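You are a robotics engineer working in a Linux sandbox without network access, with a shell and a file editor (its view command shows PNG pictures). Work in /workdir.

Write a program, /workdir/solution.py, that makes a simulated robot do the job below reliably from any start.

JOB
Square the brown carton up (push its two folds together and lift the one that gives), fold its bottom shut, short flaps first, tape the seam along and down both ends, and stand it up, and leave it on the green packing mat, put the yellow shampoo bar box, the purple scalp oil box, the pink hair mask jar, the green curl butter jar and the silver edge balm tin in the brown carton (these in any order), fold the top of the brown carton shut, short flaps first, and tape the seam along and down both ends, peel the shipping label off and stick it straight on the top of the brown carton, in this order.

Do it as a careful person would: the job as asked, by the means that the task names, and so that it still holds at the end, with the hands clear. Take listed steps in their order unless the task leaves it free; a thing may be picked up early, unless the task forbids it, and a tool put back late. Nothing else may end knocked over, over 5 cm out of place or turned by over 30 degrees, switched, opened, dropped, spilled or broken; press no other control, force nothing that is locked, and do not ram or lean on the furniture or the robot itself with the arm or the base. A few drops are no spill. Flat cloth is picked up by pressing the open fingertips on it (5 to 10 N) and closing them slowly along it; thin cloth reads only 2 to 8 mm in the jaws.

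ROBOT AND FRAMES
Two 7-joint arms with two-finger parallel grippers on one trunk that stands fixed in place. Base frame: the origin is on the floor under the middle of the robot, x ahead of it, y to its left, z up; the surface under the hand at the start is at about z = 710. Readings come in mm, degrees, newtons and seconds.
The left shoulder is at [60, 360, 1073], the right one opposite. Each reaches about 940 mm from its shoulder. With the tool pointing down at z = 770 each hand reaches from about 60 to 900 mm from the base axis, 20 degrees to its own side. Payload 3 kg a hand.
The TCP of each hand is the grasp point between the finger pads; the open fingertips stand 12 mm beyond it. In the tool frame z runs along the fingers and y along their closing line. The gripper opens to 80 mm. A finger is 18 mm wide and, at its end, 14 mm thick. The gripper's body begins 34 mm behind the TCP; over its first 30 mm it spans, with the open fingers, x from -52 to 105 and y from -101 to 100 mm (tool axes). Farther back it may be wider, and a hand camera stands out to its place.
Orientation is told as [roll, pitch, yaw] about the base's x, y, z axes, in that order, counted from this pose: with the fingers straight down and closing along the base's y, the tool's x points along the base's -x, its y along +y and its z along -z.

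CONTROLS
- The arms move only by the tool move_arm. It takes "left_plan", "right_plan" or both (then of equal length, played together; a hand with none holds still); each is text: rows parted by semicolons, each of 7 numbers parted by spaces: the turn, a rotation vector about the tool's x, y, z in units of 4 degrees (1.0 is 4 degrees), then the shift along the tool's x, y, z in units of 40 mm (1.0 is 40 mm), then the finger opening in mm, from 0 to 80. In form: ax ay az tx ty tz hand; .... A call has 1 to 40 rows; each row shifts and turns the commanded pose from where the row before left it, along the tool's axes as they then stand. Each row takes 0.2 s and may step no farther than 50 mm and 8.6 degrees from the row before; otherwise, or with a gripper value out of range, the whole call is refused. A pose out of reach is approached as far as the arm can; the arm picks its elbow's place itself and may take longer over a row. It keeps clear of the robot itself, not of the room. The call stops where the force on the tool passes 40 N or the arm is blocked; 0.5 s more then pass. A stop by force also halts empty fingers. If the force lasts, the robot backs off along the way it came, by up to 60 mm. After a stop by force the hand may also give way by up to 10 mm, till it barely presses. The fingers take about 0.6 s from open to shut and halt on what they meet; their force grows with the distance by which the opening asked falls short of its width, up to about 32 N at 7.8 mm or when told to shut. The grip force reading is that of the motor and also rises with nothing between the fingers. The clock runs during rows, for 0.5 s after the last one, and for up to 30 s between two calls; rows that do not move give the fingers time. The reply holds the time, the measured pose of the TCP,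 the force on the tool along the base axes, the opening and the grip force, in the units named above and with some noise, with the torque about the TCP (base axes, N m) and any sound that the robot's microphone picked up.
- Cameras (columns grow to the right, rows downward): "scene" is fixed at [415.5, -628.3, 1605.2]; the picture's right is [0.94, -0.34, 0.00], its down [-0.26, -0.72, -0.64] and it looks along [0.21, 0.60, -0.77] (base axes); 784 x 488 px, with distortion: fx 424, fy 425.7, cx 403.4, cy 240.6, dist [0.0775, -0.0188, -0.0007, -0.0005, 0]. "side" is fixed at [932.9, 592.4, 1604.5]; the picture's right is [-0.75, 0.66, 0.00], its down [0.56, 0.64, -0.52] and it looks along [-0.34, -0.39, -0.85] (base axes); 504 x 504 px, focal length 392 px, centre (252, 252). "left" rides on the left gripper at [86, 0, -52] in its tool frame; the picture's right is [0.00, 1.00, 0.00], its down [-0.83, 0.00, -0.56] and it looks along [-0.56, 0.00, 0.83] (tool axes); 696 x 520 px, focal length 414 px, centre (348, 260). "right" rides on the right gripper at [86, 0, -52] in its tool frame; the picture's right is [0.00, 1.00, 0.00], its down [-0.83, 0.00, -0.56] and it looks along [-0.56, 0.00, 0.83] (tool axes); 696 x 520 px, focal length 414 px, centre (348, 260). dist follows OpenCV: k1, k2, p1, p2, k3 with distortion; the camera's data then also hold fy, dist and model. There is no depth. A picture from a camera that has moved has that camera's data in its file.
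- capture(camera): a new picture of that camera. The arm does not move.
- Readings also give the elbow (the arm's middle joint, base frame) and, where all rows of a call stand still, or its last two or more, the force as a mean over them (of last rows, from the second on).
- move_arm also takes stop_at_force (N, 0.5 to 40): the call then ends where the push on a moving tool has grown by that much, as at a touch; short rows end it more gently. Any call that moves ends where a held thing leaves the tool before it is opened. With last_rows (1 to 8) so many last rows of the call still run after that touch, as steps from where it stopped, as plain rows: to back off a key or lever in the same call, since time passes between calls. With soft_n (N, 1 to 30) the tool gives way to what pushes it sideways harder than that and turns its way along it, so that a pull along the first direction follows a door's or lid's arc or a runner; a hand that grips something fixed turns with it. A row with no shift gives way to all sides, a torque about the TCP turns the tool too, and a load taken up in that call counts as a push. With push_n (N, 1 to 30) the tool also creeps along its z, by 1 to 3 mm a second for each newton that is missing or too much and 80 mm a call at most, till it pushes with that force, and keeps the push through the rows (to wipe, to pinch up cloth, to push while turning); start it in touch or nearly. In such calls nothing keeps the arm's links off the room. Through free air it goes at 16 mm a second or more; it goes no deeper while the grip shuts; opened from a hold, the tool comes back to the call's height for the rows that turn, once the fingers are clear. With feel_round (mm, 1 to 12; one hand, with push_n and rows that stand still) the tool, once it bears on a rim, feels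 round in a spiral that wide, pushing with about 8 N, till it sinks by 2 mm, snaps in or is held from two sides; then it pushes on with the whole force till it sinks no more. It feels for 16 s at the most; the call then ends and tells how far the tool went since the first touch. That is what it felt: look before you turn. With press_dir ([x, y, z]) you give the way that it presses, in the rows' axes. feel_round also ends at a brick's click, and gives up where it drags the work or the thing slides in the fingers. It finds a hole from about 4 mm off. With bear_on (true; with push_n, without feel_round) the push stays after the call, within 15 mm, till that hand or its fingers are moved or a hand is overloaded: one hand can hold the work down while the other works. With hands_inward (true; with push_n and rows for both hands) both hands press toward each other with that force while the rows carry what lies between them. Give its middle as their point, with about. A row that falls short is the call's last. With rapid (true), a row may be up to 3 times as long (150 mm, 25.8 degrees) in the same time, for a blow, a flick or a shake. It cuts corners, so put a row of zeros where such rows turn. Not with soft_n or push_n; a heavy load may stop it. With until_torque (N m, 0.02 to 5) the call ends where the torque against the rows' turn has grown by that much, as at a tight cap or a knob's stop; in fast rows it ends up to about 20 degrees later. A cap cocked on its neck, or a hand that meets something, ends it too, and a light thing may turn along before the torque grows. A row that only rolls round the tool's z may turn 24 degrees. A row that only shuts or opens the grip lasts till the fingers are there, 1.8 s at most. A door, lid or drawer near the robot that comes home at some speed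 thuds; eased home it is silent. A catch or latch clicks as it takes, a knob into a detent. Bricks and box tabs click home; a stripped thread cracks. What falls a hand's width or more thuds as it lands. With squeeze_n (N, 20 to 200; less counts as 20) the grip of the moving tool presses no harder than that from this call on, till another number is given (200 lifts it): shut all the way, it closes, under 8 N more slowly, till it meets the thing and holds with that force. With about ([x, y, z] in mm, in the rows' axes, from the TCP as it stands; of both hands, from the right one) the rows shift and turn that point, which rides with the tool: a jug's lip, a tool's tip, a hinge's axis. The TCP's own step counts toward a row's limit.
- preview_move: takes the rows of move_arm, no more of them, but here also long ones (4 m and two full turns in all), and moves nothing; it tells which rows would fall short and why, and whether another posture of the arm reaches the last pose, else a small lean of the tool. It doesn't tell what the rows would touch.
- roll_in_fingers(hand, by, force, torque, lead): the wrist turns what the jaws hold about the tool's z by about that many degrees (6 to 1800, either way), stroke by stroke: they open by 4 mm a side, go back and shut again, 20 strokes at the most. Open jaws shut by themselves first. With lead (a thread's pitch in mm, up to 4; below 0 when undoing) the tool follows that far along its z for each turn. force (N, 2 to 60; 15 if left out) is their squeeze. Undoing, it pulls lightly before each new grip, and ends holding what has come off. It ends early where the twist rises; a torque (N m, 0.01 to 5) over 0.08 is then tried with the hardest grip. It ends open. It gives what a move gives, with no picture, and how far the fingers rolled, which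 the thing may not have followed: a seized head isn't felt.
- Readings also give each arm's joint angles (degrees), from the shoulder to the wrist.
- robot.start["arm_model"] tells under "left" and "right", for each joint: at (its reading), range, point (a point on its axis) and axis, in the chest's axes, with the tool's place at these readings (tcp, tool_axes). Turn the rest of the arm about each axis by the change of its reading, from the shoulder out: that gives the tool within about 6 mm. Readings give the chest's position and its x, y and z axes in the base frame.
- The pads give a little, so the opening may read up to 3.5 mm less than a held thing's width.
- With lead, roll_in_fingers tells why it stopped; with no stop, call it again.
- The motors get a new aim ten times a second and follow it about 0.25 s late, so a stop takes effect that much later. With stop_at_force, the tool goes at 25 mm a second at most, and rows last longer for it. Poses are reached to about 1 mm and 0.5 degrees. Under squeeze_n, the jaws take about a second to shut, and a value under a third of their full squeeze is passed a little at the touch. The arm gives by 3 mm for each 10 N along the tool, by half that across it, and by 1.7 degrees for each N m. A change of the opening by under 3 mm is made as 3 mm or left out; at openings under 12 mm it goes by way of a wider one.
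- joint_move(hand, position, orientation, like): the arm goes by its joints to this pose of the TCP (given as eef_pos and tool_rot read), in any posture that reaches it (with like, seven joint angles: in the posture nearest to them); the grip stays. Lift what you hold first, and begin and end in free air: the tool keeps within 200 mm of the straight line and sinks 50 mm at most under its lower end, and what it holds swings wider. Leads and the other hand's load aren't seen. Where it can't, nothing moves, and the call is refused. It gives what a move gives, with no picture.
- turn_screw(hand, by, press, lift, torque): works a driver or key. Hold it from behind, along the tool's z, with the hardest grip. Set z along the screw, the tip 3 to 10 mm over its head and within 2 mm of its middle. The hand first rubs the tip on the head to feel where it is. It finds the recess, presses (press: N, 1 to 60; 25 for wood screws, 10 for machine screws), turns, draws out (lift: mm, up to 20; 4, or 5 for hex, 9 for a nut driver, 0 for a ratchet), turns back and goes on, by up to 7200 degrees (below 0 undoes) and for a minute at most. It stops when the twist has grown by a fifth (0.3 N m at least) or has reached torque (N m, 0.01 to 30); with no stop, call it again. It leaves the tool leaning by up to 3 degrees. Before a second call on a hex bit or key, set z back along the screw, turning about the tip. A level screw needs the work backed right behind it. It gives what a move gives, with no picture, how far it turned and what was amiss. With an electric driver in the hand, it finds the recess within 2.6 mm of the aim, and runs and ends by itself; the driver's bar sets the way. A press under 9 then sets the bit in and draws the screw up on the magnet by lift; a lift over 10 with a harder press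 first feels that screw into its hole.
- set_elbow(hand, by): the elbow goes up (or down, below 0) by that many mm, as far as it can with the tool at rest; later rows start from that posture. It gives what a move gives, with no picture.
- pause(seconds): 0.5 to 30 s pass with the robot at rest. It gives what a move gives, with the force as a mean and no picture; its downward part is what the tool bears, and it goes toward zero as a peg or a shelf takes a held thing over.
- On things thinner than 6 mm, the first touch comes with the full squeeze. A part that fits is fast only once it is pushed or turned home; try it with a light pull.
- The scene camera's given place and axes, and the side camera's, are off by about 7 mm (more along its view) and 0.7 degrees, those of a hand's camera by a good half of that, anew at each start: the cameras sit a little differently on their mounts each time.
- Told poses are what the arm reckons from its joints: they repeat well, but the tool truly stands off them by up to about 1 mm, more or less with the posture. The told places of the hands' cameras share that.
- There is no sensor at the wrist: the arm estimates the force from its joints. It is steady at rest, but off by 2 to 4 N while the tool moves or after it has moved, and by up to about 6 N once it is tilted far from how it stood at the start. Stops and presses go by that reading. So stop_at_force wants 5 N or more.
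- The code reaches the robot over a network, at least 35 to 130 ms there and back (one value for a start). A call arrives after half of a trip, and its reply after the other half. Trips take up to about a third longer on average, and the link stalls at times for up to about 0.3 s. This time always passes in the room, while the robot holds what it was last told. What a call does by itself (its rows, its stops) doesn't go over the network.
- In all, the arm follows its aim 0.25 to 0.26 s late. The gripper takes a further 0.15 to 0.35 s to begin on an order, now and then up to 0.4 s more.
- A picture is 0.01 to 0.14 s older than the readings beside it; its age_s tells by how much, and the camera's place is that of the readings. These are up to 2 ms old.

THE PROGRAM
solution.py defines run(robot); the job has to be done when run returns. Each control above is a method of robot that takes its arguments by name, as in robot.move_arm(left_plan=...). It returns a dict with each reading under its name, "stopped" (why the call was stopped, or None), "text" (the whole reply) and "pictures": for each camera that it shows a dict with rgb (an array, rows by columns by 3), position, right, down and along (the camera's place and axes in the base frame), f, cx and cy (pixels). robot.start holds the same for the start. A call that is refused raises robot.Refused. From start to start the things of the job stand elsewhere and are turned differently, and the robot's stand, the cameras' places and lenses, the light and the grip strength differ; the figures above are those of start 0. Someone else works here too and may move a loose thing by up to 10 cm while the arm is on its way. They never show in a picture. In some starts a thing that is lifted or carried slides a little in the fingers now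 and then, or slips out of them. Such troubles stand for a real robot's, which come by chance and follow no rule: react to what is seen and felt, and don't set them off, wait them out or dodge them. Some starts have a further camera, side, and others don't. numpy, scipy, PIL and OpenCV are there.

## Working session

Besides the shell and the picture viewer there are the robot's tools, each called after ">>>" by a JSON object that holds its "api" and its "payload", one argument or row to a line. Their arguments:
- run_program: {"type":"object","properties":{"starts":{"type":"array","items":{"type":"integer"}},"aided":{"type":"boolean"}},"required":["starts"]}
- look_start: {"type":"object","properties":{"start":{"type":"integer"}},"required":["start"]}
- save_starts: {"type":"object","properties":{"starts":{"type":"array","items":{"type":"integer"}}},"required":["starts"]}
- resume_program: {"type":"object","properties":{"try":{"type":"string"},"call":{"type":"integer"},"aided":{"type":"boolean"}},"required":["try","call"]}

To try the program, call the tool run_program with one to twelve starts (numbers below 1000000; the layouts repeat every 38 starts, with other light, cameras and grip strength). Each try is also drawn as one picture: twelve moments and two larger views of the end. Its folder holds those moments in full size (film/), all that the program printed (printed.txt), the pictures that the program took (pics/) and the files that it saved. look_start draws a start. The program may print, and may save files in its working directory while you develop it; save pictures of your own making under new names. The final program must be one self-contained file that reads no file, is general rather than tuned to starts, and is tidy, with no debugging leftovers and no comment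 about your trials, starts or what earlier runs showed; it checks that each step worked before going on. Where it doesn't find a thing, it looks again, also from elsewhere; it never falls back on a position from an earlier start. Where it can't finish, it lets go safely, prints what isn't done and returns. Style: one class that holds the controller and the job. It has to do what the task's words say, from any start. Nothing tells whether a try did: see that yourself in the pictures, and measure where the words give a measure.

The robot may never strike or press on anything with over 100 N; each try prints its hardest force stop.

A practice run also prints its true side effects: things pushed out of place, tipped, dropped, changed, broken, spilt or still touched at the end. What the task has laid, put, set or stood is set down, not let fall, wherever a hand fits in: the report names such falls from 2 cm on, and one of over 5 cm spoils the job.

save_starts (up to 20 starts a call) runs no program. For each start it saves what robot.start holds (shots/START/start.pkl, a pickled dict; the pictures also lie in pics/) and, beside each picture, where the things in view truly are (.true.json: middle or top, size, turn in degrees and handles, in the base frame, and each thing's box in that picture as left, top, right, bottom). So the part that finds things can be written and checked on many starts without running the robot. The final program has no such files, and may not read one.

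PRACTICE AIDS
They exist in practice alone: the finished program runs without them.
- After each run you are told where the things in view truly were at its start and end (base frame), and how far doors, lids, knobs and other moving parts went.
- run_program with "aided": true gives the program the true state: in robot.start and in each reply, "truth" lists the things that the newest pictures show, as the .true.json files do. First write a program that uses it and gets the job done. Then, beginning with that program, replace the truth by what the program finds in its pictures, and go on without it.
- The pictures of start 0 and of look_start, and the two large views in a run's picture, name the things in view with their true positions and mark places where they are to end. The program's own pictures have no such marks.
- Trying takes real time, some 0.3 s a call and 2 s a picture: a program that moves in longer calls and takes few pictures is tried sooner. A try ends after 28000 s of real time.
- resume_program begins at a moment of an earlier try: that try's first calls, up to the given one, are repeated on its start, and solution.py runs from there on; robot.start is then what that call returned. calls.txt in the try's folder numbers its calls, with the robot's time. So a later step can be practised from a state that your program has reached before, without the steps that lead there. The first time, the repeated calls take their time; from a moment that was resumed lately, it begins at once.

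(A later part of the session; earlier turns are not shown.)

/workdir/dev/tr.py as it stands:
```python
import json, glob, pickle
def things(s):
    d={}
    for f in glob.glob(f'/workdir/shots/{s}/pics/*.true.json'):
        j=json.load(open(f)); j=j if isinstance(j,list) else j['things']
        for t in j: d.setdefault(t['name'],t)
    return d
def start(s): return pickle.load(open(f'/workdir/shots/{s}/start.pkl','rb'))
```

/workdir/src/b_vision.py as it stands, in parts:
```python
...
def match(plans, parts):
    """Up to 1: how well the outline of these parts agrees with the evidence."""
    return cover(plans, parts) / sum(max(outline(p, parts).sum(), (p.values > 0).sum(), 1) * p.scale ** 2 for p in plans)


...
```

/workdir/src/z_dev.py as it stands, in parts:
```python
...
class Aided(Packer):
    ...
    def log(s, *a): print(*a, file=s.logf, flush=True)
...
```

```bash
cd /workdir && cat dev/mock.py; cat dev/tb.sh dev/mk.sh; ls runs | tail -12
```

```text
"""kinematic mock: python dev/mock.py starts..."""
import sys; sys.path.insert(0,'/workdir/dev')
exec(open('/workdir/src/a_geo.py').read()); exec(open('/workdir/src/b_vision.py').read()); exec(open('/workdir/src/c_job.py').read())
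import tr, aik, chk
NAMES = {'silver tin': 'silver edge balm tin', 'yellow box': 'yellow shampoo bar box', 'pink jar': 'pink hair mask jar', 'purple box': 'purple scalp oil box', 'green jar': 'green curl butter jar'}
def stack():
    f=sys._getframe(2); n=[]
    while f: n.append((f.f_code.co_name,f.f_lineno)); f=f.f_back
    return [x for x in n if x[0] not in ('move','go','pair','roll','<lambda>','wait','note','lift','move_arm','<genexpr>','<listcomp>','opening','force','moment','step_back','unwind','travel','look_from','look_down','holds','until')]
class Rob:
    class Refused(Exception): pass
    def __init__(s,k):
        s.start=tr.start(k); s.T={}; s.rows=[]; s.t=0; s.op={h:80 for h in HANDS}
        for h in HANDS:
            r,p,y=s.start[h+'_tool_rot']; s.T[h]=shift(*s.start[h+'_eef_pos'])@rz(y)@ry(p)@rx(r)@DOWN
    def reply(s):
        d={'text':'','stopped':None,'time_s':s.t}
        for h in HANDS:
            d[h+'_eef_pos']=s.T[h][:3,3].tolist(); d[h+'_tool_rot']=Rotation.from_matrix((s.T[h]@DOWN)[:3,:3]).as_euler('xyz',degrees=True).tolist()
            d[h+'_force']=[0,0,0]; d[h+'_moment']=[0,0,0]; d[h+'_opening']=s.op[h]; d[h+'_joint angles']=[0]*7
        return d
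    def move_arm(s,left_plan=None,right_plan=None,**o):
        P={h:[np.array(r.split(),float) for r in p.split(';')] for h,p in zip(HANDS,(left_plan,right_plan)) if p}
        n={len(p) for p in P.values()}; assert len(n)==1; n=n.pop(); assert n<=40
        st=stack(); tag='%s:%d'%(st[0][0],st[0][1])+('<'+st[1][0] if st[0][0] in('see_carton','seek','put_down','swivel','pinch_longs','bear_down','set_down') else '')
        for i in range(n):
            for h,p in P.items():
                r=p[i]; assert norm(r[:3])*4<=8.6 and norm(r[3:6])*40<=50 and 0<=r[6]<=80,(tag,r)
                D=shift(*r[3:6]*40); D[:3,:3]=Rotation.from_rotvec(np.radians(r[:3]*4)).as_matrix(); s.T[h]=s.T[h]@D; s.op[h]=r[6]
            s.rows.append((tag,dict(s.T),dict(s.op),set(P)))
        s.t+=0.2*n+0.6
        return s.reply()
    def pause(s,seconds): s.t+=seconds; return s.reply()
class Mock(Packer):
    def __init__(s,rob,k):
        super().__init__(rob); s.tr=d=tr.things(k); G=globals(); mat=np.array(d['green packing mat']['top'][:2]); c=d.get('brown carton')
        C=on_mat(*(np.array(c['centre'][:2])+rz(c['yaw'])[:2,0]*75),c['yaw']+90) if c else on_mat(*mat,10); s.next=None; s.moved={}
        t=d['shipping label']; L=shift(*t['centre'][:2],785)@rz(t['yaw']+90); t=d.get('red tape gun',{'centre':[mat[0]-40,mat[1]-295],'yaw':0}); Gn=shift(*t['centre'][:2],739)@rz(t['yaw'])
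        def good(v,n,m,*a):
            t=d[NAMES[n]]; T=s.moved.get(n,shift(*t['centre'][:2],TABLE+GOODS[n][2])@rz(t['yaw'])); return float(norm(T[:2,3]-m)<300),T,GOODS[n]
        G.update(find_mat=lambda v:mat,find_flat=lambda v,m:(1.3,C),find_gun=lambda v,m:(1,Gn),find_label=lambda v,m:(1,L),find_good=good,flat_marks=lambda v,T:0,
                 fit_carton=lambda v,m,sh,st:(0.01+0.01*(s.next is not None and sh!=s.next),st[0],0),flutes=lambda *a:1,tape_shows=lambda v,f,p:np.ones(len(p),bool),fit_label=lambda v,T:(np.ones(4),T))
    def picture(s,h): return None
    def tune_cameras(s,v): pass
    def align_flat(s): s.next=FLAT; super().align_flat()
    def square_up(s): super().square_up(); s.next=LYING
    def stand_bottom_up(s): super().stand_bottom_up(); s.next=TUBE
    def set_nearer(s,n,*a): super().set_nearer(n,*a); s.moved[n]=s.goods[n]
    def pick(s,n): s.cur=n; return super().pick(n)
    def draw_clear(s): raise
    def opening(s,h):
        n=[x[0] for x in stack()]
        if s.jaws[h]>0: return s.jaws[h]
        if 'load' in n: return GOODS[s.cur][1]-1.5
        return 22 if 'tape_seam' in n else 3
    def force(s,h):
        n=stack()[0][0]
        if n=='bear_down': f=sys._getframe(1); return np.array([0,0,f.f_locals['push'] if 'free' in f.f_locals else 0.])
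        return np.array([0,0,14. if n in('align_flat','tape_seam') else 0])
    def note(s,r):
        super().note(r); s.sounds+=['rip','snap']
def armballs(h,T,op,q):
    return np.vstack([chk.world(T,chk.hand_spheres(op)),chk.arm_spheres(h,aik.rd(h,q))])
def check(k,Mock=Mock):
    rob=Rob(k); m=Mock(rob,k); out=[]
    try:
        import io,contextlib
        with contextlib.redirect_stdout(io.StringIO()): m.run()
    except RuntimeError as e: out.append('ERR %s'%e)
    rows=rob.rows; Q={}
    for h in HANDS:
        idx=[i for i,r in enumerate(rows) if h in r[3]]; qs={}; bad={}; prev=None
        for i in idx:
            A,mg=aik.aik(h,rows[i][1][h],4)
            kk=(np.abs(A[:,0])<110)&(np.abs(A[:,2])<110); A,mg=A[kk],mg[kk]
            if len(A) and prev is not None:
                D=np.abs(A[:,None]-prev[None]); D[:,:,[0,2]]*=0.4; near=D.max(2).min(1)<30
                if near.any(): A,mg=A[near],mg[near]
                else: bad.setdefault(rows[i][0]+' JUMP',0)
            if not len(A): bad[rows[i][0]]=-1; prev=None; continue
            if mg.max()<3: bad.setdefault(rows[i][0],round(mg.max()))
            prev=A[mg>min(mg.max()-1,2)]; qs[i]=A[(np.minimum(mg,15)-0.1*np.abs(A[:,2])-0.05*np.abs(A[:,4])).argmax()]
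        out+=['%s %s=%d'%(h[0],t,v) for t,v in bad.items()]; Q[h]=qs
    cur={}; near={}
    for i,r in enumerate(rows):
        for h in HANDS:
            if i in Q[h]: cur[h]=armballs(h,r[1][h],r[2][h],Q[h][i])
        if len(cur)==2:
            c=chk.ss(cur['left'],cur['right'])
            if c<12: near[r[0]]=min(near.get(r[0],99),c)
    out+=['LR %s=%d'%x for x in near.items()]
    return out,rob.t,m.mat
if __name__=='__main__':
    import collections; agg=collections.OrderedDict()
    for k in map(int,sys.argv[1:]):
        out,t,mat=check(k)
        for o in out: a,_,b=o.partition('='); agg.setdefault(a,[]).append('%d(%s)'%(k,b))
    print('t',t)
    for a,v in agg.items(): print(a,' '.join(v) if len(v)<14 else '%d x: '%len(v)+' '.join(v[:8]))
#!/bin/bash
# dev/tb.sh RUN pattern before after [nth] [L|R] [width]
n=$(grep -n "$2" /workdir/runs/$1/log.txt | sed -n "${5:-1}p" | cut -d: -f1)
sed -n "$((n-$3)),$((n+$4))p" /workdir/runs/$1/log.txt | sed 's/  */ /g; s/ o79.9//g; s/ o80.0//g; s/ o80.1//g; s/the force on the tool //; s/ (the readings.*//; s/; the commanded.*//; s/a hand did not get where it was sent//' | { case "$6" in R) sed 's/ \[[^|]*| / /';; L) sed 's/ | \[[^ ]* F[^ ]* M[^ ]*\( o[0-9.]*\)\?/ /';; *) cat;; esac; } | sed "${NOC:+s/C\[.*t[0-9]* \([a-z]*=-\?[0-9]* \)*//}" | cut -c1-${7:-230}
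#!/bin/bash
# dev/mk.sh [experiment.py] : solution.py = program + dev logging + experiment;  dev/mk.sh final : program only
cd /workdir
if [ "$1" = final ]; then cat src/a_geo.py src/b_vision.py src/c_job.py src/y_run.py > solution.py
else cat src/a_geo.py src/b_vision.py src/c_job.py src/z_dev.py $1 > solution.py; fi
python -c "import solution"
068_start11
069_start11
070_start33
070_start6
073_start12
073_start2
073_start21
073_start27
073_start3
073_start30
073_start5
073_start9
```

```bash
cd /workdir && cat src/b_vision.py
```

```text
# ---------------------------------------------------------------------- pictures


def read_picture(picture, hand=None):
    """A hand camera's picture as brightness and two hues, all logarithmic so that the light only shifts them."""
    rgb = cv2.GaussianBlur(np.asarray(picture['rgb'], np.float32), (0, 0), 1.0)
    red, green, blue = np.moveaxis(np.log(rgb + 4), 2, 0)
    told = shift(*picture['position'])
    told[:3, :3] = Rotation.from_matrix(np.c_[picture['right'], picture['down'], picture['along']]).as_matrix()
    rows, columns = np.indices(red.shape)
    fingers = (rows > picture['cy'] + 112) & (np.abs(columns - picture['cx']) > 108)
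    warmth, tint = red - blue, 2 * green - red - blue
    wood = (warmth > 0.1) & (warmth < 1.1) & (np.abs(tint - 0.1) < 0.3) & ~fingers
    if wood.mean() > 0.1:
        # Colour cast and sheen are taken out by giving the table the same tint all over the picture.
        usual = np.median(tint[wood])
        local = cv2.medianBlur(np.uint8(np.where(wood, tint, usual)[::4, ::4] * 200 + 100), 41)
        tint = tint - (cv2.resize(np.float32(local), tint.shape[::-1]) - 100) / 200 + 0.15
    return SimpleNamespace(hand=hand, told=told, pose=told, f=picture['f'], centre=np.array([picture['cx'], picture['cy']]) - 0.5,
                           free=np.float32(~fingers), light=np.log(rgb.mean(2) + 4), warmth=warmth, tint=tint,
                           greenness=rgb[..., 1] - rgb[..., 0] + 0.01)


def all_of(*margins):
    """Evidence from -1 to 1 that all of these margins are positive."""
    return np.clip(np.minimum.reduce(margins) / 0.08, -1, 1).astype(np.float32)


def colour(view, name):
    warmth, tint = view.warmth, view.tint
    if name == 'green':
        return all_of(tint - warmth * 0.8 + 0.05, tint - 0.25, warmth + 0.35)
    if name == 'yellow':
        return all_of(tint - 0.3, warmth - tint + 0.05)
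    if name == 'purple':
        return all_of(-0.1 - tint, 0.3 - warmth)
    if name == 'pink':
        return all_of(-0.1 - tint, warmth + 0.4 * tint + 0.1, 1.05 - warmth)
    return all_of(-0.25 - tint, warmth - 0.9)


def project(view, points):
    local = apply(inv(view.pose), points)
    return (view.centre + view.f * local[..., :2] / np.maximum(local[..., 2:], 1)).astype(np.float32)


def sample(view, image, points):
    """The image where these points (rows by columns by 3) show; 0 outside it and behind the fingers."""
    pixels = project(view, points)
    inside = cv2.remap(view.free, pixels, None, cv2.INTER_LINEAR) > 0.99
    return cv2.remap(np.float32(image), pixels, None, cv2.INTER_LINEAR) * inside


def plan_view(view, image, middle, half, z, scale=1.0):
    """The image laid out on the level plane at height z: rows along x, columns along y, scale mm apart."""
    corner = np.asarray(middle, float)[:2] - half
    size = np.int32(2 * np.ones(2) * half / scale) + 1
    grid = np.moveaxis(np.indices(size), 0, 2) * scale + corner
    values = sample(view, image, np.dstack([grid, np.full(size, z)]))
    return SimpleNamespace(eye=view.pose[:3, 3], corner=corner, z=z, scale=scale, grid=grid, values=values)


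def outline(plan, parts):
    """The cells of a plan view that these convex parts, each given by its corners, hide from the camera."""
    mask = np.zeros(plan.values.shape, np.uint8)
    for points in parts:
        rays = points - plan.eye
        spots = plan.eye[:2] + rays[:, :2] * (plan.z - plan.eye[2]) / np.minimum(rays[:, 2:], -20)
        hull = cv2.convexHull(np.int32((spots - plan.corner)[:, ::-1] * 16 / plan.scale))
        cv2.fillConvexPoly(mask, hull, 1, shift=4)
    return mask


def cover(plans, parts):
    """The evidence under the outline of these parts, in square mm."""
    return sum(cv2.sumElems(cv2.bitwise_and(p.values, p.values, mask=outline(p, parts)))[0] * p.scale ** 2 for p in plans)


def climb(score, start, strides, halvings=5):
    """Pattern search. Returns the best score and where it was found."""
    at, strides = np.array(start, float), np.array(strides, float)
    best = score(at)
    for _ in range(halvings + 1):
        for _ in range(12):
            before = best
            for stride in np.diag(strides)[strides > 0]:
                for sign in SIDES:
                    value = score(at + sign * stride)
                    if value > best:
                        best, at = value, at + sign * stride
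                        break
            if best == before:
                break
        strides = strides / 2
    return best, at


def cuboid(xs, ys, zs):
    return np.array(list(itertools.product(xs, ys, zs)), float)


def cylinder(x, y, radius, zs):
    return np.array([(x + radius * cosd(a), y + radius * sind(a), z) for a in range(0, 360, 15) for z in zs])


def along_lines(view, lines, offsets, count=20):
    """The brightness along these lines and beside them: lines by offsets (in pixels) by points."""
    ends = project(view, np.asarray(lines, float))
    way = ends[:, 1] - ends[:, 0]
    normal = way[:, ::-1] * [1, -1] / np.maximum(norm(way, axis=1, keepdims=True), 1e-6)
    points = ends[:, None, :1] + np.linspace(0.08, 0.92, count)[:, None] * way[:, None, None]
    points = (points + np.reshape(offsets, (-1, 1, 1)) * normal[:, None, None]).reshape(-1, count, 2).astype(np.float32)
    light = cv2.remap(view.light, points, None, cv2.INTER_LINEAR)
    light[cv2.remap(view.free, points, None, cv2.INTER_LINEAR) < 0.99] = np.nan
    return light.reshape(len(ends), len(offsets), count)


def edge_strength(view, lines):
    """From 0 to 1 for each line: how much of it lies on an edge in the picture."""
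    light = along_lines(view, lines, (-2, 0, 2))
    return np.nan_to_num(np.minimum((light.max(1) - light.min(1)) / 0.15, 1)).mean(1)


# ---------------------------------------------------------------------- the mat, and the cameras' mounts


def find_mat(views):
    """The middle of the mat, from what green shows inside its border and not outside it; None if too little does."""
    plans = [plan_view(v, colour(v, 'green') > 0, (680, 60), np.array([400, 520]), MAT, 4.0) for v in views]
    green = np.max([p.values for p in plans], 0)
    inner, border, outer = (cv2.boxFilter(green, -1, tuple(np.int32(MAT_HALF[::-1] / 4 + grow) * 2 + 1), normalize=False,
                                          borderType=cv2.BORDER_CONSTANT) for grow in (-4, 0, 4))
    score = (border - inner) - 2 * (outer - border) + 0.1 * inner
    best = np.unravel_index(score.argmax(), score.shape)
    return plans[0].grid[best] if border[best] > 400 else None


def mat_edges(view, mat, parts):
    """Where the mat's edges show beside the parts: rows of the ray in the camera's frame, the axis and the side."""
    hidden = plan_view(view, view.free, mat, MAT_HALF + 30, MAT, 2.0)
    covered = cv2.dilate(outline(hidden, parts), np.ones((9, 9)))
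    offsets = np.arange(-14, 14.1, 0.5)
    rows = []
    for axis, side in itertools.product((0, 1), SIDES):
        for along in np.arange(18 - MAT_HALF[1 - axis], MAT_HALF[1 - axis] - 17, 14):
            points = np.tile([*mat, MAT - 0.5], (len(offsets), 1))
            points[:, axis] += side * (MAT_HALF[axis] + offsets)
            points[:, 1 - axis] += along
            green = sample(view, view.greenness, points[None])[0]
            inside, outside = np.median(green[:8]), np.median(green[-8:])
            if not green.all() or inside < 3 or outside > -3 or covered[tuple(np.int32((points[28, :2] - hidden.corner) / 2))]:
                continue
            share = np.clip((green - outside) / (inside - outside) * 1.6 - 0.3, 0, 1)
            if share[:10].min() > 0.6 and share[-10:].max() < 0.4:
                local = apply(inv(view.pose), points[0] + (share.sum() - 0.5) * (points[1] - points[0]))
                rows.append([*local / norm(local), axis, side])
    return np.reshape(rows, (-1, 5))


def mount(values):
    T = shift(*values[:3])
    T[:3, :3] = Rotation.from_rotvec(np.radians(values[3:6])).as_matrix()
    return T


def calibrate(sightings, mat):
    """The middle of the mat and the error of each camera's mount that make all sightings of the mat's edges agree."""
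    def misfit(p):
        mounts = {'left': mount(p[2:8]), 'right': mount(p[8:])}
        gaps = []
        for hand, told, rows in sightings:
            pose = told @ mounts[hand]
            rays, axis = rows[:, :3] @ pose[:3, :3].T, np.int32(rows[:, 3])
            spots = pose[:3, 3] + rays * (MAT - 0.5 - pose[2, 3]) / rays[:, 2:]
            gap = (spots[np.arange(len(axis)), axis] - p[axis] - rows[:, 4] * MAT_HALF[axis]) * rays[:, 2] ** 2
            gaps.append(0.5 * gap / (1 + (gap / 1.5) ** 2) ** 0.25)
        return np.concatenate(gaps + [(p[:2] - mat) / 30, p[2:] / np.tile([3, 3, 4, 0.4, 0.4, 0.4], 2)])

    p = least_squares(misfit, np.r_[mat, np.zeros(12)], max_nfev=20).x
    return p[:2], {'left': mount(p[2:8]), 'right': mount(p[8:])}


# ---------------------------------------------------------------------- the carton


def flap_corners(end, axis, side, angle):
    """Crease, tip, tip, crease of a short (axis 0) or long (axis 1) flap that is folded in by this angle."""
    out, half = (LONG, WIDE) if axis == 0 else (WIDE, LONG)
    crease = CREASE[end] - (4 if axis == 0 else 0)
    corners = np.array([(side * (out + BOARD * cosd(angle) - r * sind(angle)), s * (half - 2), crease + r * cosd(angle) + BOARD * sind(angle))
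                        for r, s in ((0, -1), (FLAP, -1), (FLAP, 1), (0, 1))])
    return corners if axis == 0 else corners[:, [1, 0, 2]]


def carton_parts(shape, skew=0.0, bend=0.0):
    """The carton as convex parts in its own frame."""
    if shape == FLAT:
        return [cuboid(FLAT_HALF[0] * np.array(SIDES), FLAT_HALF[1] * np.array(SIDES), (0, 10))]
    if shape == LYING:
        box = cuboid(FLAT_HALF[0] * np.array(SIDES), (LONG + BOARD) * np.array(SIDES), (0, 2 * (WIDE + BOARD)))
        return [box + np.outer(box[:, 2] - WIDE - BOARD, [0, sind(skew), 0])]
    end, shorts, longs = shape
    parts = [cuboid((LONG + BOARD) * np.array(SIDES), (WIDE + BOARD) * np.array(SIDES), (0, CREASE[end]))]
    parts += [flap_corners(end, axis, side, angle) for axis, angle in enumerate((shorts + bend, longs)) for side in SIDES if angle < 80]
    return [p + np.outer(p[:, 1], [sind(skew), 0, 0]) for p in parts]


def placed(T, parts):
    return [apply(T, p) for p in parts]


def off_mat(views, mat, scale):
    """Plan views of the mat, positive where something hides it."""
    return [plan_view(v, -colour(v, 'green'), mat, MAT_HALF - 3, MAT, scale) for v in views]


def misfit_of(plans, parts):
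    """The share of these parts' outline, with a margin round it, on which the pictures say otherwise."""
    wrong = area = 1.0
    for plan in plans:
        inside = outline(plan, parts)
        near = (cv2.dilate(inside, np.ones((61, 61))) > 0) & (plan.values != 0)
        wrong += ((plan.values > 0) != inside)[near].sum()
        area += near.sum()
    return wrong / area


def fit_carton(views, mat, shape, starts):
    """The misfit, place and skew of the carton whose outline best covers what is hidden of the mat."""
    def parts(p):
        return placed(on_mat(*p[:3]), carton_parts(shape, *p[3:]))

    def score(plans):
        return lambda p: cover(plans, parts(p)) - 3 * p[3] ** 2 - 0.5 * p[4] ** 2

    rough, fine = off_mat(views, mat, 3.0), off_mat(views, mat, 1.0)
    tries = [climb(score(rough), (*T[:2, 3], yaw_of(T), 0, 0), (16, 16, 6, 0, 0), 2) for T in starts]
    _, p = climb(score(fine), max(tries, key=lambda t: t[0])[1], (4, 4, 2, 2 * (shape != FLAT), 6 * (shape == OPEN_WIDE)), 3)
    return misfit_of(fine, parts(p)), on_mat(*p[:3]), p[3]


def flat_marks(views, place):
    """How plainly the two slits, and the outline, of the flat carton show at this place."""
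    x, y = FLAT_HALF
    slits = [[(s * (x - FLAP), LONG - WIDE + d, 11), (s * x, LONG - WIDE + d, 11)] for s in SIDES for d in (-4, -2, 0, 2, 4)]
    corners = [(x, y, 9), (x, -y, 9), (-x, -y, 9), (-x, y, 9)]
    dark, rim = [], []
    for view in views:
        light = along_lines(view, apply(place, slits), (-7, 0, 7))
        dark.append(np.nan_to_num(np.minimum((np.minimum(light[:, 0], light[:, 2]) - light[:, 1]) / 0.25, 1)).mean(1).reshape(2, -1).max(1))
        rim.append(edge_strength(view, apply(place, list(zip(corners, np.roll(corners, 1, 0))))))
    return np.max(dark, 0).mean() + 0.5 * np.max(rim, 0).mean()


def find_flat(views, mat):
    """The marks' score and the place of the flat carton, wherever it lies on or partly on the mat."""
    rough = off_mat(views, mat, 4.0)
    hidden = np.max([p.values for p in rough], 0) > 0
    middle = rough[0].grid[hidden].mean(0) if hidden.any() else mat
    found = []
    for yaw in range(0, 180, 20):
        _, p = climb(lambda p: cover(rough, placed(on_mat(*p), carton_parts(FLAT))), (*middle, yaw), (32, 32, 8), 3)
        if all(norm(p[:2] - q[:2]) > 10 or abs(wrap(p[2] - q[2], 180)) > 4 for q in found):
            found.append(p)
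    fits = [fit_carton(views, mat, FLAT, [on_mat(*p)]) for p in found]
    rated = [(flat_marks(views, T @ rz(a)) - 8 * misfit, T @ rz(a)) for misfit, T, _ in fits for a in (0, 180)]
    return max(rated, key=lambda r: r[0])


def flutes(views, place, skew, end, axis, side, angle):
    """How strongly the ripple of cut board shows where the tip of this flap would be at about this angle."""
    tips = np.array([flap_corners(end, axis, side, angle + more)[1:3] for more in range(-22, 23, 2)])
    tips[..., 0] += tips[..., 1] * sind(skew)
    along = np.arange(int(0.84 * norm(tips[0, 0] - tips[0, 1])))
    ripples = np.exp(2j * np.pi * along[:, None] / (FLUTE_PITCH * np.linspace(0.96, 1.04, 5))) / len(along)
    strength = 0
    for view in views:
        steps = np.nan_to_num(np.diff(along_lines(view, apply(place, tips), np.arange(-3, 4), len(along) + 1)))
        strength = strength + np.abs(np.clip(steps, -0.1, 0.1) @ ripples).max((1, 2))
    return strength.max()


def tape_shows(view, frame, places):
    """For each of these places along the frame's x: whether the colour there differs from the card on both sides."""
    bands = np.array([np.linspace(-46, -34, 7), np.linspace(-14, 14, 7), np.linspace(34, 46, 7)])
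    points = apply(frame, [[(x + dx, y, 0) for dx in (-4, 0, 4) for y in band] for x in places for band in bands])
    hues = np.stack([np.median(sample(view, image, points), 1) for image in (view.warmth, view.tint)], 1).reshape(-1, 3, 2)
    return norm(hues[:, ::2] - hues[:, 1:2], axis=2).min(1) > 0.22


# ---------------------------------------------------------------------- the tape gun, the label and the goods


GUN_RED = [cuboid((-153, -24), (-28, -6), (-15, 15)), cylinder(35, 9, 37, (27,))]
GUN_BULK = np.vstack([GUN_RED[0], cylinder(35, 9, 54, (-29, 29)), cylinder(142, -52, 12, (-29, 29))])


def mean_under(plan, values, points, hole=None):
    """For each cell: the mean of the values under this convex outline, less a hole, with its origin at the cell."""
    reach = int(np.abs(points[:, :2]).max() / plan.scale) + 1
    kernel = np.zeros((2 * reach + 1,) * 2, np.uint8)
    for corners, fill in ((points, 1), (hole, 0)):
        if corners is not None:
            cv2.fillConvexPoly(kernel, cv2.convexHull(np.int32((corners[:, 1::-1] / plan.scale + reach) * 16)), fill, shift=4)
    return cv2.filter2D(np.float32(values), -1, np.float32(kernel) / kernel.sum(), borderType=cv2.BORDER_CONSTANT)


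def disc(radius):
    return cylinder(0, 0, radius, (0,))


def peak(plan, score):
    cell = np.unravel_index(score.argmax(), score.shape)
    return float(score[cell]), plan.grid[cell]


def resting(x, y, yaw, roll=0.0, pitch=0.0):
    """The tape gun with the middle of its roll over this point and its lowest point on the table."""
    T = shift(x, y, 0) @ rz(yaw) @ ry(pitch) @ rx(roll) @ shift(-35, -9, 0)
    return raised(T, TABLE - apply(T, GUN_BULK)[:, 2].min())


def match(plans, parts):
    """Up to 1: how well the outline of these parts agrees with the evidence."""
    return cover(plans, parts) / sum(max(outline(p, parts).sum(), (p.values > 0).sum(), 1) * p.scale ** 2 for p in plans)


def find_gun(views, middle):
    """How well the red handle and hub of the tape gun show, and its place. From two sides, a gun that lies askew is told too."""
    def score(plans):
        return lambda p: cover(plans, placed(resting(*p), GUN_RED)) - 12 * np.abs(p[3:]).sum()

    reds = [colour(v, 'red') for v in views]
    rough = [plan_view(v, red, middle, 320, 760, 3.0) for v, red in zip(views, reds)]
    _, hub = peak(rough[0], sum(mean_under(p, np.maximum(p.values, 0), disc(36)) for p in rough))
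    fine = [plan_view(v, red, hub, 240, 750) for v, red in zip(views, reds)]
    strides = np.array([8, 8, 8, 8, 8]) * (np.arange(5) < (5 if len(views) > 1 else 3))
    tries = [climb(score(rough), (*hub, yaw, 0, 0), 2 * strides, 2) for yaw in range(0, 360, 30)]
    _, p = climb(score(fine), max(tries, key=lambda t: t[0])[1], strides / 2, 4)
    return match(fine, placed(resting(*p), GUN_RED)), resting(*p)


def rectangle(xs, ys):
    return cuboid(xs, ys, (0,))[[0, 1, 3, 2]]


def sides_of(corners):
    return np.stack([corners, np.roll(corners, 1, 0)], 1)


def fit_label(view, place):
    """How much brighter the label is than what lies around it, edge by edge, and the place where that is most."""
    def steps(p):
        edges = apply(shift(*p[:2], place[2, 3]) @ rz(p[2]), sides_of(rectangle((-57, 57), (-38, 38))))
        light = along_lines(view, edges, (-2, -1, 1, 2))
        return np.nan_to_num(np.clip(light[:, 2:].mean(1) - light[:, :2].mean(1), -0.8, 0.8)).mean(1)

    _, p = climb(lambda p: steps(p).sum(), (*place[:2, 3], yaw_of(place)), (4, 4, 4), 5)
    return steps(p), shift(*p[:2], place[2, 3]) @ rz(p[2])


def find_label(view, middle):
    """How plainly a bright label shows on the dark feeder (about 1 at best), and its place."""
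    plan = plan_view(view, view.light - np.median(view.light), middle, 320, FEEDER_TOP, 3.0)
    margins = [rectangle((-20, 80), (43, 55)), rectangle((-20, 80), (-55, -43)), rectangle((62, 80), (-55, 55))]
    found = []
    for yaw in range(-180, 180, 6):
        label, *around = (mean_under(plan, plan.values, apply(rz(yaw), r)) for r in [rectangle((-54, 54), (-35, 35))] + margins)
        found.append((*peak(plan, label - np.max(around, 0)), yaw))
    contrast, spot, yaw = max(found, key=lambda f: f[0])
    return contrast / 1.2, fit_label(view, shift(*spot, FEEDER_TOP) @ rz(yaw))[1]


def find_box(view, name, middle, half, floor):
    """How well the best outline of this box matches its colour (up to 1), the middle of its top, and its size as it lies."""
    evidence = cv2.morphologyEx(colour(view, name.split()[0]), cv2.MORPH_CLOSE, np.ones((7, 7)))
    rough = plan_view(view, evidence, middle, half, floor + 25, 3.0)
    _, spot = peak(rough, mean_under(rough, np.maximum(rough.values, 0), disc(26)))
    plan = plan_view(view, evidence, spot, 90, floor + 25)
    fits = []
    for size in {s for s in itertools.permutations(GOODS[name]) if s[0] >= s[1]}:
        def parts(p):
            return placed(shift(*p[:2], floor) @ rz(p[2]), [cuboid(*np.outer(size[:2], (-0.5, 0.5)), (0, size[2]))])

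        tries = [climb(lambda p: cover([plan], parts(p)), (*spot, yaw), (8, 8, 16), 5) for yaw in (0, 60, 120)]
        _, p = max(tries, key=lambda t: t[0])
        fits.append((match([plan], parts(p)) - 0.06 * (size != GOODS[name]), shift(*p[:2], floor + size[2]) @ rz(p[2]), size))
    return max(fits, key=lambda f: f[0])


def find_lid(view, name, middle, half, floor):
    """How plainly the lid of this jar or tin shows (up to 1), the middle of its top, and its size."""
    size = GOODS[name]
    plan = plan_view(view, view.free, middle, half, floor + size[2])
    points = np.dstack([plan.grid, np.full(plan.values.shape, plan.z)])
    light, warmth, tint = (sample(view, image, points) for image in (view.light, view.warmth, view.tint))
    seen = cv2.erode(plan.values, np.ones((5, 5))) > 0.99
    slopes = [(cv2.Sobel(c, -1, 0, 1) + 1j * cv2.Sobel(c, -1, 1, 0)) / 8 * seen for c in (light, warmth, tint)]
    edges = sum(s ** 2 for s in slopes) / (sum(np.abs(s) ** 2 for s in slopes) + 0.02 ** 2)
    around = np.arange(-30, 31)[:, None] + 1j * np.arange(-30, 31)

    def circle(radius):
        kernel = np.maximum(1 - np.abs(np.abs(around) - radius) / 1.5, 0) * np.exp(2j * np.angle(around))
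        kernel /= np.abs(kernel).sum()
        return sum(cv2.filter2D(np.float32(part(edges)), -1, np.float32(part(kernel))) for part in (np.real, np.imag))

    rims = {n: mean_under(plan, sample(view, colour(view, n) > 0, points), disc(24), disc(19)) for n in ('pink', 'green')}
    rim = rims.get(name.split()[0], 1 - sum(rims.values()))
    print_on_it = np.minimum(mean_under(plan, np.abs(slopes[0]), disc(11)) / 0.025, 1)
    score, spot = peak(plan, (circle(17) + circle(size[0] / 2 - 0.5)) / 2 * np.clip(1.5 * rim - 0.2, 0, 1) * print_on_it)
    return score, shift(*spot, plan.z), size


def find_good(view, name, middle, half=280, floor=TABLE):
    return (find_box if 'box' in name else find_lid)(view, name, middle, half, floor)
```

```bash
cd /workdir && for s in 12 21 30; do echo == $s; grep -n "TROUBLE\|UNDONE" runs/073_start$s/log.txt | cut -c1-260; tail -3 runs/073_start$s/printed.txt | cut -c1-300; done; NOC=1 dev/tb.sh 073_start12 "TROUBLE.*fold_longs" 7 1 1 "" 330
```

```text
== 12
109:TROUBLE a hand did not get where it was sent (stopped in row 20 (right hand): the held thing left the tool; the commanded pose is now the measured one) [('tape_seam', 1236), ('put_gun_back', 1159), ('put_down', 760)]
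240:TROUBLE the hand missed the green jar [('load', 1405), ('pick', 1383)]
258:TROUBLE a hand did not get where it was sent (stopped in row 9 (left hand): the held thing left the tool; the commanded pose is now the measured one) [('load', 1415)]
333:TROUBLE a hand did not get where it was sent (out of reach) [('fold_longs', 1120)]
339:UNDONE fold_longs
347:TROUBLE a hand did not get where it was sent (out of reach) [('fold_longs', 1120)]
354:UNDONE fold_longs
361:TROUBLE a hand did not get where it was sent (out of reach) [('fold_longs', 1120)]
367:UNDONE fold_longs
753  (out of reach) ('fold_longs', 1120)
760 undone fold_longs
Stopped, as a hand did not get where it was sent (out of reach). Not done: fold the top, tape the top, stick the label on, leave the carton on the mat.
== 21
165:UNDONE tape_seam
200:TROUBLE a hand did not get where it was sent (out of reach) [('tape_seam', 1223), ('roll', 1182)]
314:TROUBLE a hand did not get where it was sent (stopped in row 3 (left hand): the force on the tool passed its limit at 40 N (the readings are from after the stop); the commanded pose is now the measured one) [('load', 1405), ('pick', 1380)]
392:TROUBLE a hand did not get where it was sent (out of reach) [('fold_longs', 1120)]
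398:UNDONE fold_longs
405:TROUBLE a hand did not get where it was sent (out of reach) [('fold_longs', 1120)]
411:UNDONE fold_longs
418:TROUBLE a hand did not get where it was sent (out of reach) [('fold_longs', 1120)]
424:UNDONE fold_longs
840  (out of reach) ('fold_longs', 1120)
845 undone fold_longs
Stopped, as a hand did not get where it was sent (out of reach). Not done: fold the top, tape the top, stick the label on, leave the carton on the mat.
== 30
111:TROUBLE a hand did not get where it was sent (out of reach) [('tape_seam', 1223), ('roll', 1182)]
128:UNDONE tape_seam
162:TROUBLE a hand did not get where it was sent (out of reach) [('tape_seam', 1223), ('roll', 1182)]
179:UNDONE tape_seam
214:TROUBLE a hand did not get where it was sent (out of reach) [('tape_seam', 1223), ('roll', 1182)]
231:UNDONE tape_seam
448  (out of reach) ('roll', 1182)
490 undone tape_seam
Stopped, as a hand did not get where it was sent (out of reach). Not done: tape the bottom, stand the carton up, put the goods in, fold the top, tape the top, stick the label on, leave the carton on the mat.
MOVED pink hair mask jar [607,-64,736] [591,-61,736] 0
MOVED silver edge balm tin [668,-65,733] [653,-58,733] 0
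 717 #353 fold_longs:1118 [594,-38,816] F[1,1,4] M-0.02 o79.8 | [640,-193,879] F[1,1,0] M0.09 
MOVED pink hair mask jar [591,-61,736] [592,-56,736] 0
 720 #354 fold_longs:1119 [595,-37,816] F[-1,4,5] M-0.03 o79.8 | [636,-93,831] F[1,0,11] M0.05 o79.8 
 721 #355 fold_longs:1120 [594,-39,826] F[-1,0,2] M-0.01 | [636,-93,831] F[1,0,12] M0.04 o79.8 by 29.0 mm and 0.0 degrees)
 q [26,37,10,106,8,30,-61] [23,33,-1,111,44,36,-107]
TROUBLE  (out of reach) [('fold_longs', 1120)]
 722 #356 draw_clear:775 [594,-38,826] F[-1,0,1] M-0.01 | [636,-93,831] F[1,0,12] M0.04 o79.8 
```

```bash
cd /workdir && NOC=1 dev/tb.sh 073_start30 "TROUBLE.*roll" 6 1 1 R 330; NOC=1 dev/tb.sh 073_start21 "TROUBLE.*roll" 4 0 1 R 330; python - <<'E'
import sys; sys.path.insert(0,'dev')
import tr, numpy as np
print([(k,)+tuple(np.round(tr.things(k)['green packing mat']['top'][:2]).astype(int).tolist()) for k in range(38)])
import pickle
s=tr.start(0); print([j['range'] for j in s['arm_model']['right']['joints']] if 'joints' in s['arm_model']['right'] else s['arm_model']['right'])
E
```

```text
 218 #119 bear_down:719 [435,-96,1066] F[2,3,6] M-0.14 o21.8 
 219 #120 bear_down:725 [435,-96,1066] F[2,3,5] M-0.15 o21.8 
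 224 #121 tape_seam:1223 [318,-92,977] F[0,2,-1] M0.55 o21.8 by 7.0 mm and 2.0 degrees) heard: rip
 q [26,37,11,96,25,37,-76] [82,-38,-64,174,124,43,-73]
 227 #122 tape_seam:1233 [344,-93,1045] F[2,3,-2] M0.47 o21.8 
 231 #123 tape_seam:1235 [468,-286,1096] F[0,3,-3] M0.28 o21.8 heard: snap
TROUBLE  (out of reach) [('tape_seam', 1223), ('roll', 1182)]
 236 #124 put_down:760 [531,-350,761] F[-2,1,-5] M0.13 o21.8 
 427 #208 tape_seam:1223 [319,-100,989] F[-2,-1,-5] M0.26 o21.8 by 7.0 mm and 2.0 degrees) heard: rip
 q [47,38,-14,93,45,43,-86] [79,-43,-62,174,121,37,-66]
 430 #209 tape_seam:1233 [342,-100,1051] F[-3,0,-6] M0.12 o21.8 
 434 #210 tape_seam:1235 [470,-293,1103] F[-1,-1,-5] M0.26 o21.8 heard: snap
TROUBLE  (out of reach) [('tape_seam', 1223), ('roll', 1182)]
[(0, 660, 55), (1, 760, 155), (2, 610, 105), (3, 610, 105), (4, 610, -45), (5, 660, 55), (6, 610, 5), (7, 710, 105), (8, 610, 155), (9, 660, 105), (10, 610, 5), (11, 710, 155), (12, 610, 5), (13, 610, 105), (14, 660, 55), (15, 610, 55), (16, 660, 55), (17, 610, 5), (18, 660, 55), (19, 610, 5), (20, 710, 105), (21, 610, -45), (22, 610, 5), (23, 660, 155), (24, 610, 5), (25, 610, 5), (26, 660, 105), (27, 660, 155), (28, 660, 55), (29, 660, 5), (30, 610, -45), (31, 660, 55), (32, 610, 5), (33, 610, 55), (34, 610, 55), (35, 610, 5), (36, 610, 105), (37, 660, 5)]
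{'at': [30.94, 3.31, 4.85, 131.37, -0.37, 45.4, 36.03], 'range': [[-164.0, 164.0], [-99.0, 99.0], [-164.0, 164.0], [6.0, 174.0], [-164.0, 164.0], [-33.0, 179.0], [-209.0, 119.0]], 'point': [[60.0, -360.0, 0.0], [60.0, -360.0, 0.0], [75.6, -350.6, 315.5], [142.4, -302.5, 310.7], [410.4, -108.0, 99.5], [410.4, -108.0, 99.5], [481.5, -56.3, -7.6]], 'axis': [[0.0, 0.0, 1.0], [-0.5141, 0.8577, 0.0], [0.0495, 0.0297, 0.9983], [-0.5847, 0.8112, 0.0049], [0.575, 0.4186, -0.703], [-0.5884, 0.8086, 0.0003], [-0.0012, -0.0005, -1.0]], 'slides': [False, False, False, False, False, False, False], 'tcp': [481.4, -56.3, -107.6], 'tool_axes': [[-1.0, -0.0002, 0.0012], [-0.0002, 1.0, -0.0005], [-0.0012, -0.0005, -1.0]]}
```

```bash
cd /workdir && NOC=1 dev/tb.sh 073_start21 "UNDONE tape_seam" 62 0 1 "" 200 | head -48
```

```text
 239 #109 pinch_longs:1063 [661,68,951] F[-2,-1,0] M0.15 o3.2 | [513,-51,954] F[1,0,0] M-0.38 o3.2 
 242 #110 swivel:1070 [546,-23,951] F[-1,3,1] M0.18 o3.2 | [654,-177,954] F[2,-1,0] M-0.08 o3.2 
 244 #111 let_go_of_longs:1075 [546,-23,950] F[1,2,-2] M0.22 o44.2 | [653,-176,954] F[-1,-1,0] M0.08 o44.2 
 245 #112 let_go_of_longs:1076 [546,-23,1020] F[1,1,-1] M0.17 o44.2 | [653,-176,1024] F[0,-1,-1] M-0.17 o44.2 
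 248 #113 step_back:803 [570,135,1029] F[0,-1,0] M0.03 | [569,-335,1033] F[-2,-1,-2] M-0.24 
LOOK 26 ('bottom', 90, 0) [601,-98] -1.0 skew 4 off [0,2] -1 lw=87
 250 #116 fold_longs:1108 [602,14,1015] F[2,0,0] M0.24 | [597,-210,1019] F[-2,0,-1] M-0.2 
 251 #117 fold_longs:1109 [603,14,945] F[0,1,-2] M0.15 | [597,-210,948] F[0,-1,-1] M0.07 
 252 #118 fold_longs:1110 [603,-29,942] F[2,7,2] M0.23 | [598,-167,945] F[-3,-9,2] M-0.1 
 255 #119 fold_longs:1113 [603,-70,906] F[1,0,7] M0.22 o79.7 | [598,-126,907] F[1,-2,5] M0.16 
 259 #120 fold_longs:1122 [603,-70,906] F[1,0,7] M0.21 o79.7 | [598,-126,907] F[1,-2,4] M0.14 
 262 #121 fold_longs:1123 [602,-38,994] F[1,1,-2] M0.11 | [598,-158,999] F[0,-1,-1] M-0.06 
 264 #122 step_back:803 [571,137,1029] F[0,0,-1] M0.07 | [568,-333,1034] F[-2,-1,-1] M-0.19 
LOOK 28 ('bottom', 90, 52) [597,-99] -2.0 skew 2 off [-4,-1] -1 lw=87
 267 #125 seek:897 [571,137,1029] F[1,0,-1] M0.16 | [637,-351,989] F[-2,-1,0] M-0.24 
 269 #127 seek:907 [571,138,1029] F[0,-1,-1] M0.16 | [617,-281,989] F[0,-2,-1] M0.02 
SEEK 30 tape gun 2 [669,-351,740] 0 tilt 1 () err [0.8,-0.5]
 272 #129 grab:1143 [571,137,1029] F[0,0,-1] M0.18 | [608,-349,808] F[0,0,0] M-0.07 o50.0 
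 273 #130 grab:1144 [571,137,1029] F[0,0,-2] M0.05 | [629,-368,745] F[-1,0,0] M-0.35 o50.0 
 275 #131 grab:1145 [571,137,1029] F[0,0,-2] M0.12 | [629,-367,746] F[-2,0,8] M-0.25 o25.3 
 277 #132 grab:1152 [571,137,1029] F[0,0,-2] M0.15 | [628,-368,783] F[0,1,-4] M0.12 o21.8 
 280 #133 tape_seam:1203 [512,-96,982] F[1,1,0] M0.1 o36.2 | [628,-368,933] F[-1,-1,-5] M0.2 o21.8 
 282 #134 bear_down:719 [511,-98,905] F[0,-1,9] M0.15 o35.4 | [628,-368,934] F[-1,-2,-4] M0.05 o21.8 
 283 #135 bear_down:725 [511,-98,905] F[-1,0,14] M0.19 o35.4 | [628,-368,934] F[-1,-2,-4] M0.05 o21.8 
 289 #136 tape_seam:1206 [511,-98,905] F[-1,1,14] M0.12 o35.5 | [764,-105,1033] F[-2,0,-4] M-0.04 o21.8 
 290 #137 dab:1190 [511,-98,905] F[2,0,14] M0.13 o35.5 | [754,-104,1029] F[-2,-1,-7] M0.02 o21.8 
 290 #138 dab:1191 [511,-98,905] F[0,1,14] M0.23 o35.5 | [738,-104,1029] F[2,0,-5] M-0.93 o22.6 heard: rip
 291 #139 dab:1192 [511,-98,905] F[0,0,15] M0.19 o35.5 | [754,-104,1029] F[-2,-2,-5] M-0.04 o21.8 
 292 #140 dab:1190 [511,-98,905] F[0,1,15] M0.19 o35.6 | [754,-104,1044] F[-2,-1,-5] M-0.01 o21.8 
 293 #141 dab:1191 [511,-98,905] F[0,0,14] M0.28 o35.6 | [738,-104,1044] F[4,-2,-5] M-0.89 o22.6 heard: rip
 294 #142 dab:1192 [511,-98,905] F[0,-1,15] M0.29 o35.6 | [754,-104,1044] F[-3,0,-6] M-0.01 o21.8 
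 294 #143 dab:1190 [511,-98,905] F[1,0,14] M0.25 o35.6 | [754,-104,1062] F[-4,-1,-5] M0.09 o21.8 
 295 #144 dab:1191 [510,-98,905] F[-1,0,15] M0.27 o35.6 | [738,-104,1063] F[4,0,-6] M-0.84 o22.6 heard: rip
 296 #145 dab:1192 [511,-98,905] F[1,0,14] M0.26 o35.6 | [754,-104,1061] F[-1,-1,-7] M0.02 o21.8 
 298 #146 tape_seam:1210 [511,-98,905] F[1,0,14] M0.29 o35.6 | [725,-103,1092] F[-2,-1,-4] M0.05 o21.8 
 299 #147 tape_seam:1213 [511,-98,905] F[1,0,14] M0.24 o35.6 | [723,-103,1087] F[-1,0,4] M0.3 o21.8 heard: rip
 302 #148 tape_seam:1218 [511,-98,905] F[2,0,14] M0.25 o35.8 | [630,-100,1086] F[1,-2,8] M0.39 o21.8 heard: rip
 308 #149 tape_seam:1219 [638,87,974] F[0,-2,-1] M0.02 o36.2 | [630,-100,1086] F[-1,-1,9] M0.34 o21.8 
 313 #150 tape_seam:1220 [638,86,973] F[2,-1,-1] M0.18 o36.2 | [429,-94,1071] F[-2,-2,0] M-0.34 o21.8 heard: snap
 315 #151 tape_seam:1221 [633,-83,944] F[2,4,-2] M0.33 | [430,-96,1072] F[-3,-4,1] M-0.21 o22.0 heard: rip
 317 #152 bear_down:719 [631,-85,905] F[-1,0,7] M0.47 | [430,-94,1071] F[-1,0,1] M-0.37 o21.8 
 318 #153 bear_down:725 [631,-85,905] F[-2,0,11] M0.51 | [430,-94,1071] F[-1,0,1] M-0.39 o21.8 
 324 #154 tape_seam:1223 [632,-85,905] F[-2,1,12] M0.53 | [299,-89,959] F[-2,-2,-5] M0.23 o21.8 heard: rip
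 327 #155 tape_seam:1224 [635,-84,905] F[5,-1,9] M0.51 o79.2 | [312,-89,926] F[-12,-1,-5] M0.73 o22.3 heard: rip, rip
 330 #156 tape_seam:1227 [634,-84,905] F[4,0,10] M0.56 o79.4 | [370,-91,999] F[-3,-2,-7] M0.13 o22.7 
 331 #157 tape_seam:1227 [634,-85,905] F[3,0,10] M0.56 o79.3 | [381,-91,1006] F[-3,0,-6] M0.19 o22.7 
 332 #158 tape_seam:1227 [634,-84,905] F[3,1,11] M0.61 o79.4 | [391,-92,1013] F[-2,0,-6] M0.2 o22.7 
 333 #159 tape_seam:1227 [634,-85,905] F[3,0,10] M0.6 o79.4 | [403,-92,1018] F[-2,-1,-5] M0.14 o22.6 
```

```bash
cd /workdir && python - <<'E'
import re,glob
for f in sorted(glob.glob('runs/073_*/log.txt')):
    print(f)
    L=open(f).read().split('\n'); cur=[]
    for l in L:
        m=re.match(r'\s*(\d+) #(\d+) (\S+):(\d+)\s+(.*?) \| (\[\S+\]) F\[(\S+)\] M(\S+) o(\S+)(.*)',l)
        if 'UNDONE tape' in l or 'TROUBLE' in l and 'tape_seam' in l: print('    ',l[:30])
        if not m or m.group(3)!='tape_seam': continue
        n=int(m.group(4)); F=m.group(7).split(','); h=m.group(10); s='r'*h.count('rip')+'S'*h.count('snap')
        if n in (1210,1213,1218,1219,1220,1221): cur.append('%d:%s/%s%s'%(n%100,F[2],m.group(8),s))
        if n in (1223,1224,1227): cur.append('%d:x%s%s'%(n%100,F[0],s))
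        if n==1235: print('  ',m.group(2),' '.join(cur),s); cur=[]
E
```

```text
runs/073_start12/log.txt
   118 10:-1/0.02 13:6/0.06r 18:10/0.08rr 19:11/0.34 20:6/-0.48rrrr 21:7/-0.49 23:x0r 24:x-11rr 27:x-1 27:x-1 27:x-1 27:x-1 S
     TROUBLE a hand did not get whe
runs/073_start2/log.txt
   118 10:-4/0.28 13:7/0.44r 18:6/0.4rr 19:5/0.5 20:4/-0.2rrrr 21:5/-0.27 23:x2r 24:x-10rr 27:x0 27:x0 27:x-2S 
   404 10:-3/0.33 13:7/0.44r 18:8/0.53rr 19:7/0.63 20:3/-0.13r 21:4/-0.17 23:x2 24:x-11S 27:x-2 27:x-2 27:x-5 27:x-6 
     UNDONE tape_seam
   457 10:-4/0.32 13:4/0.44r 18:5/0.47rr 19:5/0.44 20:2/-0.08rrrr 21:2/-0.13 23:x4 24:x-10rr 27:x1rrSS S
runs/073_start21/log.txt
   161 10:-4/0.05 13:4/0.3r 18:8/0.39r 19:9/0.34 20:0/-0.34S 21:1/-0.21r 23:x-2r 24:x-12rr 27:x-3 27:x-3 27:x-2 27:x-2 S
     UNDONE tape_seam
   210 10:-5/0.05 13:8/0.25r 13:4/0.24 18:5/0.32rr 19:6/0.28 20:2/-0.49rrrr 21:2/-0.43 23:x-2r S
     TROUBLE a hand did not get whe
runs/073_start27/log.txt
   102 10:-2/-1.15 13:1/-1.22 13:4/-1.16 18:0/-1.72 S
     TROUBLE the tape gun has shift
     UNDONE tape_seam
   159 10:4/0.23r 13:20/0.34 13:14/0.29 18:14/0.23rr 19:13/0.36 20:4/-0.45rrrr 21:5/-0.53 23:x-2r 24:x-13r 27:x-5 27:x-6 27:x-6S 
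   392 10:-4/0.0 13:11/0.17r 13:6/0.15 18:7/0.32rrr 19:8/0.35 20:4/-0.52rrrr 21:6/-0.36rr 23:x-4 24:x-15rr 27:x-7rS S
runs/073_start3/log.txt
   116 10:-4/0.15 13:6/0.28r 18:7/0.24rr 19:6/0.4 20:3/-0.25rr 21:3/-0.46r 23:x5r 24:x-1rr 27:x3 27:x3 27:x4 27:x2S 
   356 10:-5/0.15 13:6/0.27r 18:6/0.32rr 19:9/0.51 20:2/-0.48rrrr 21:2/-0.23r 23:x5r 24:x-3rrrS 27:x5 27:x3 27:x2 27:x2S 
runs/073_start30/log.txt
   123 10:-2/0.1 13:-4/0.16 13:5/0.24r 18:9/0.29rr 19:10/0.44 20:7/-0.13rrrrr 21:6/-0.27 23:x0r S
     TROUBLE a hand did not get whe
     UNDONE tape_seam
   175 10:-2/0.19 13:6/0.31r 18:8/0.34rr 19:9/0.37 20:4/-0.26rrrrr 21:5/-0.33 23:x1r S
     TROUBLE a hand did not get whe
     UNDONE tape_seam
   228 10:-2/0.18 13:8/0.36r 18:8/0.31rr 19:9/0.6 20:4/-0.31rrr 21:5/-0.18 23:x1r S
     TROUBLE a hand did not get whe
     UNDONE tape_seam
runs/073_start5/log.txt
   118 10:-6/0.13 13:1/0.13r 18:5/0.17rr 19:5/0.39 20:-2/-0.43rrr 21:0/-0.36 23:x2r 24:x-6rr 27:x0 27:x0 27:x1 27:x0 S
   348 10:-5/0.11 13:3/0.21r 18:7/0.28rrr 19:7/0.39 20:4/-0.43rrrr 21:4/-0.5 23:x2r 24:x-6rr 27:x0rS S
runs/073_start9/log.txt
   120 10:-3/0.31 13:6/0.38r 18:10/0.49rr 19:9/0.67 20:5/-0.16rrrr 21:4/-0.34 23:x0r 24:x-10rr 27:x0 27:x-2 27:x-1 27:x-1S 
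   345 10:-4/0.38 13:4/0.4r 18:7/0.64rr 19:9/0.63r 20:5/-0.15rrrr 21:4/-0.01r 23:x0 24:x-11rr 27:x0rrSS S
```

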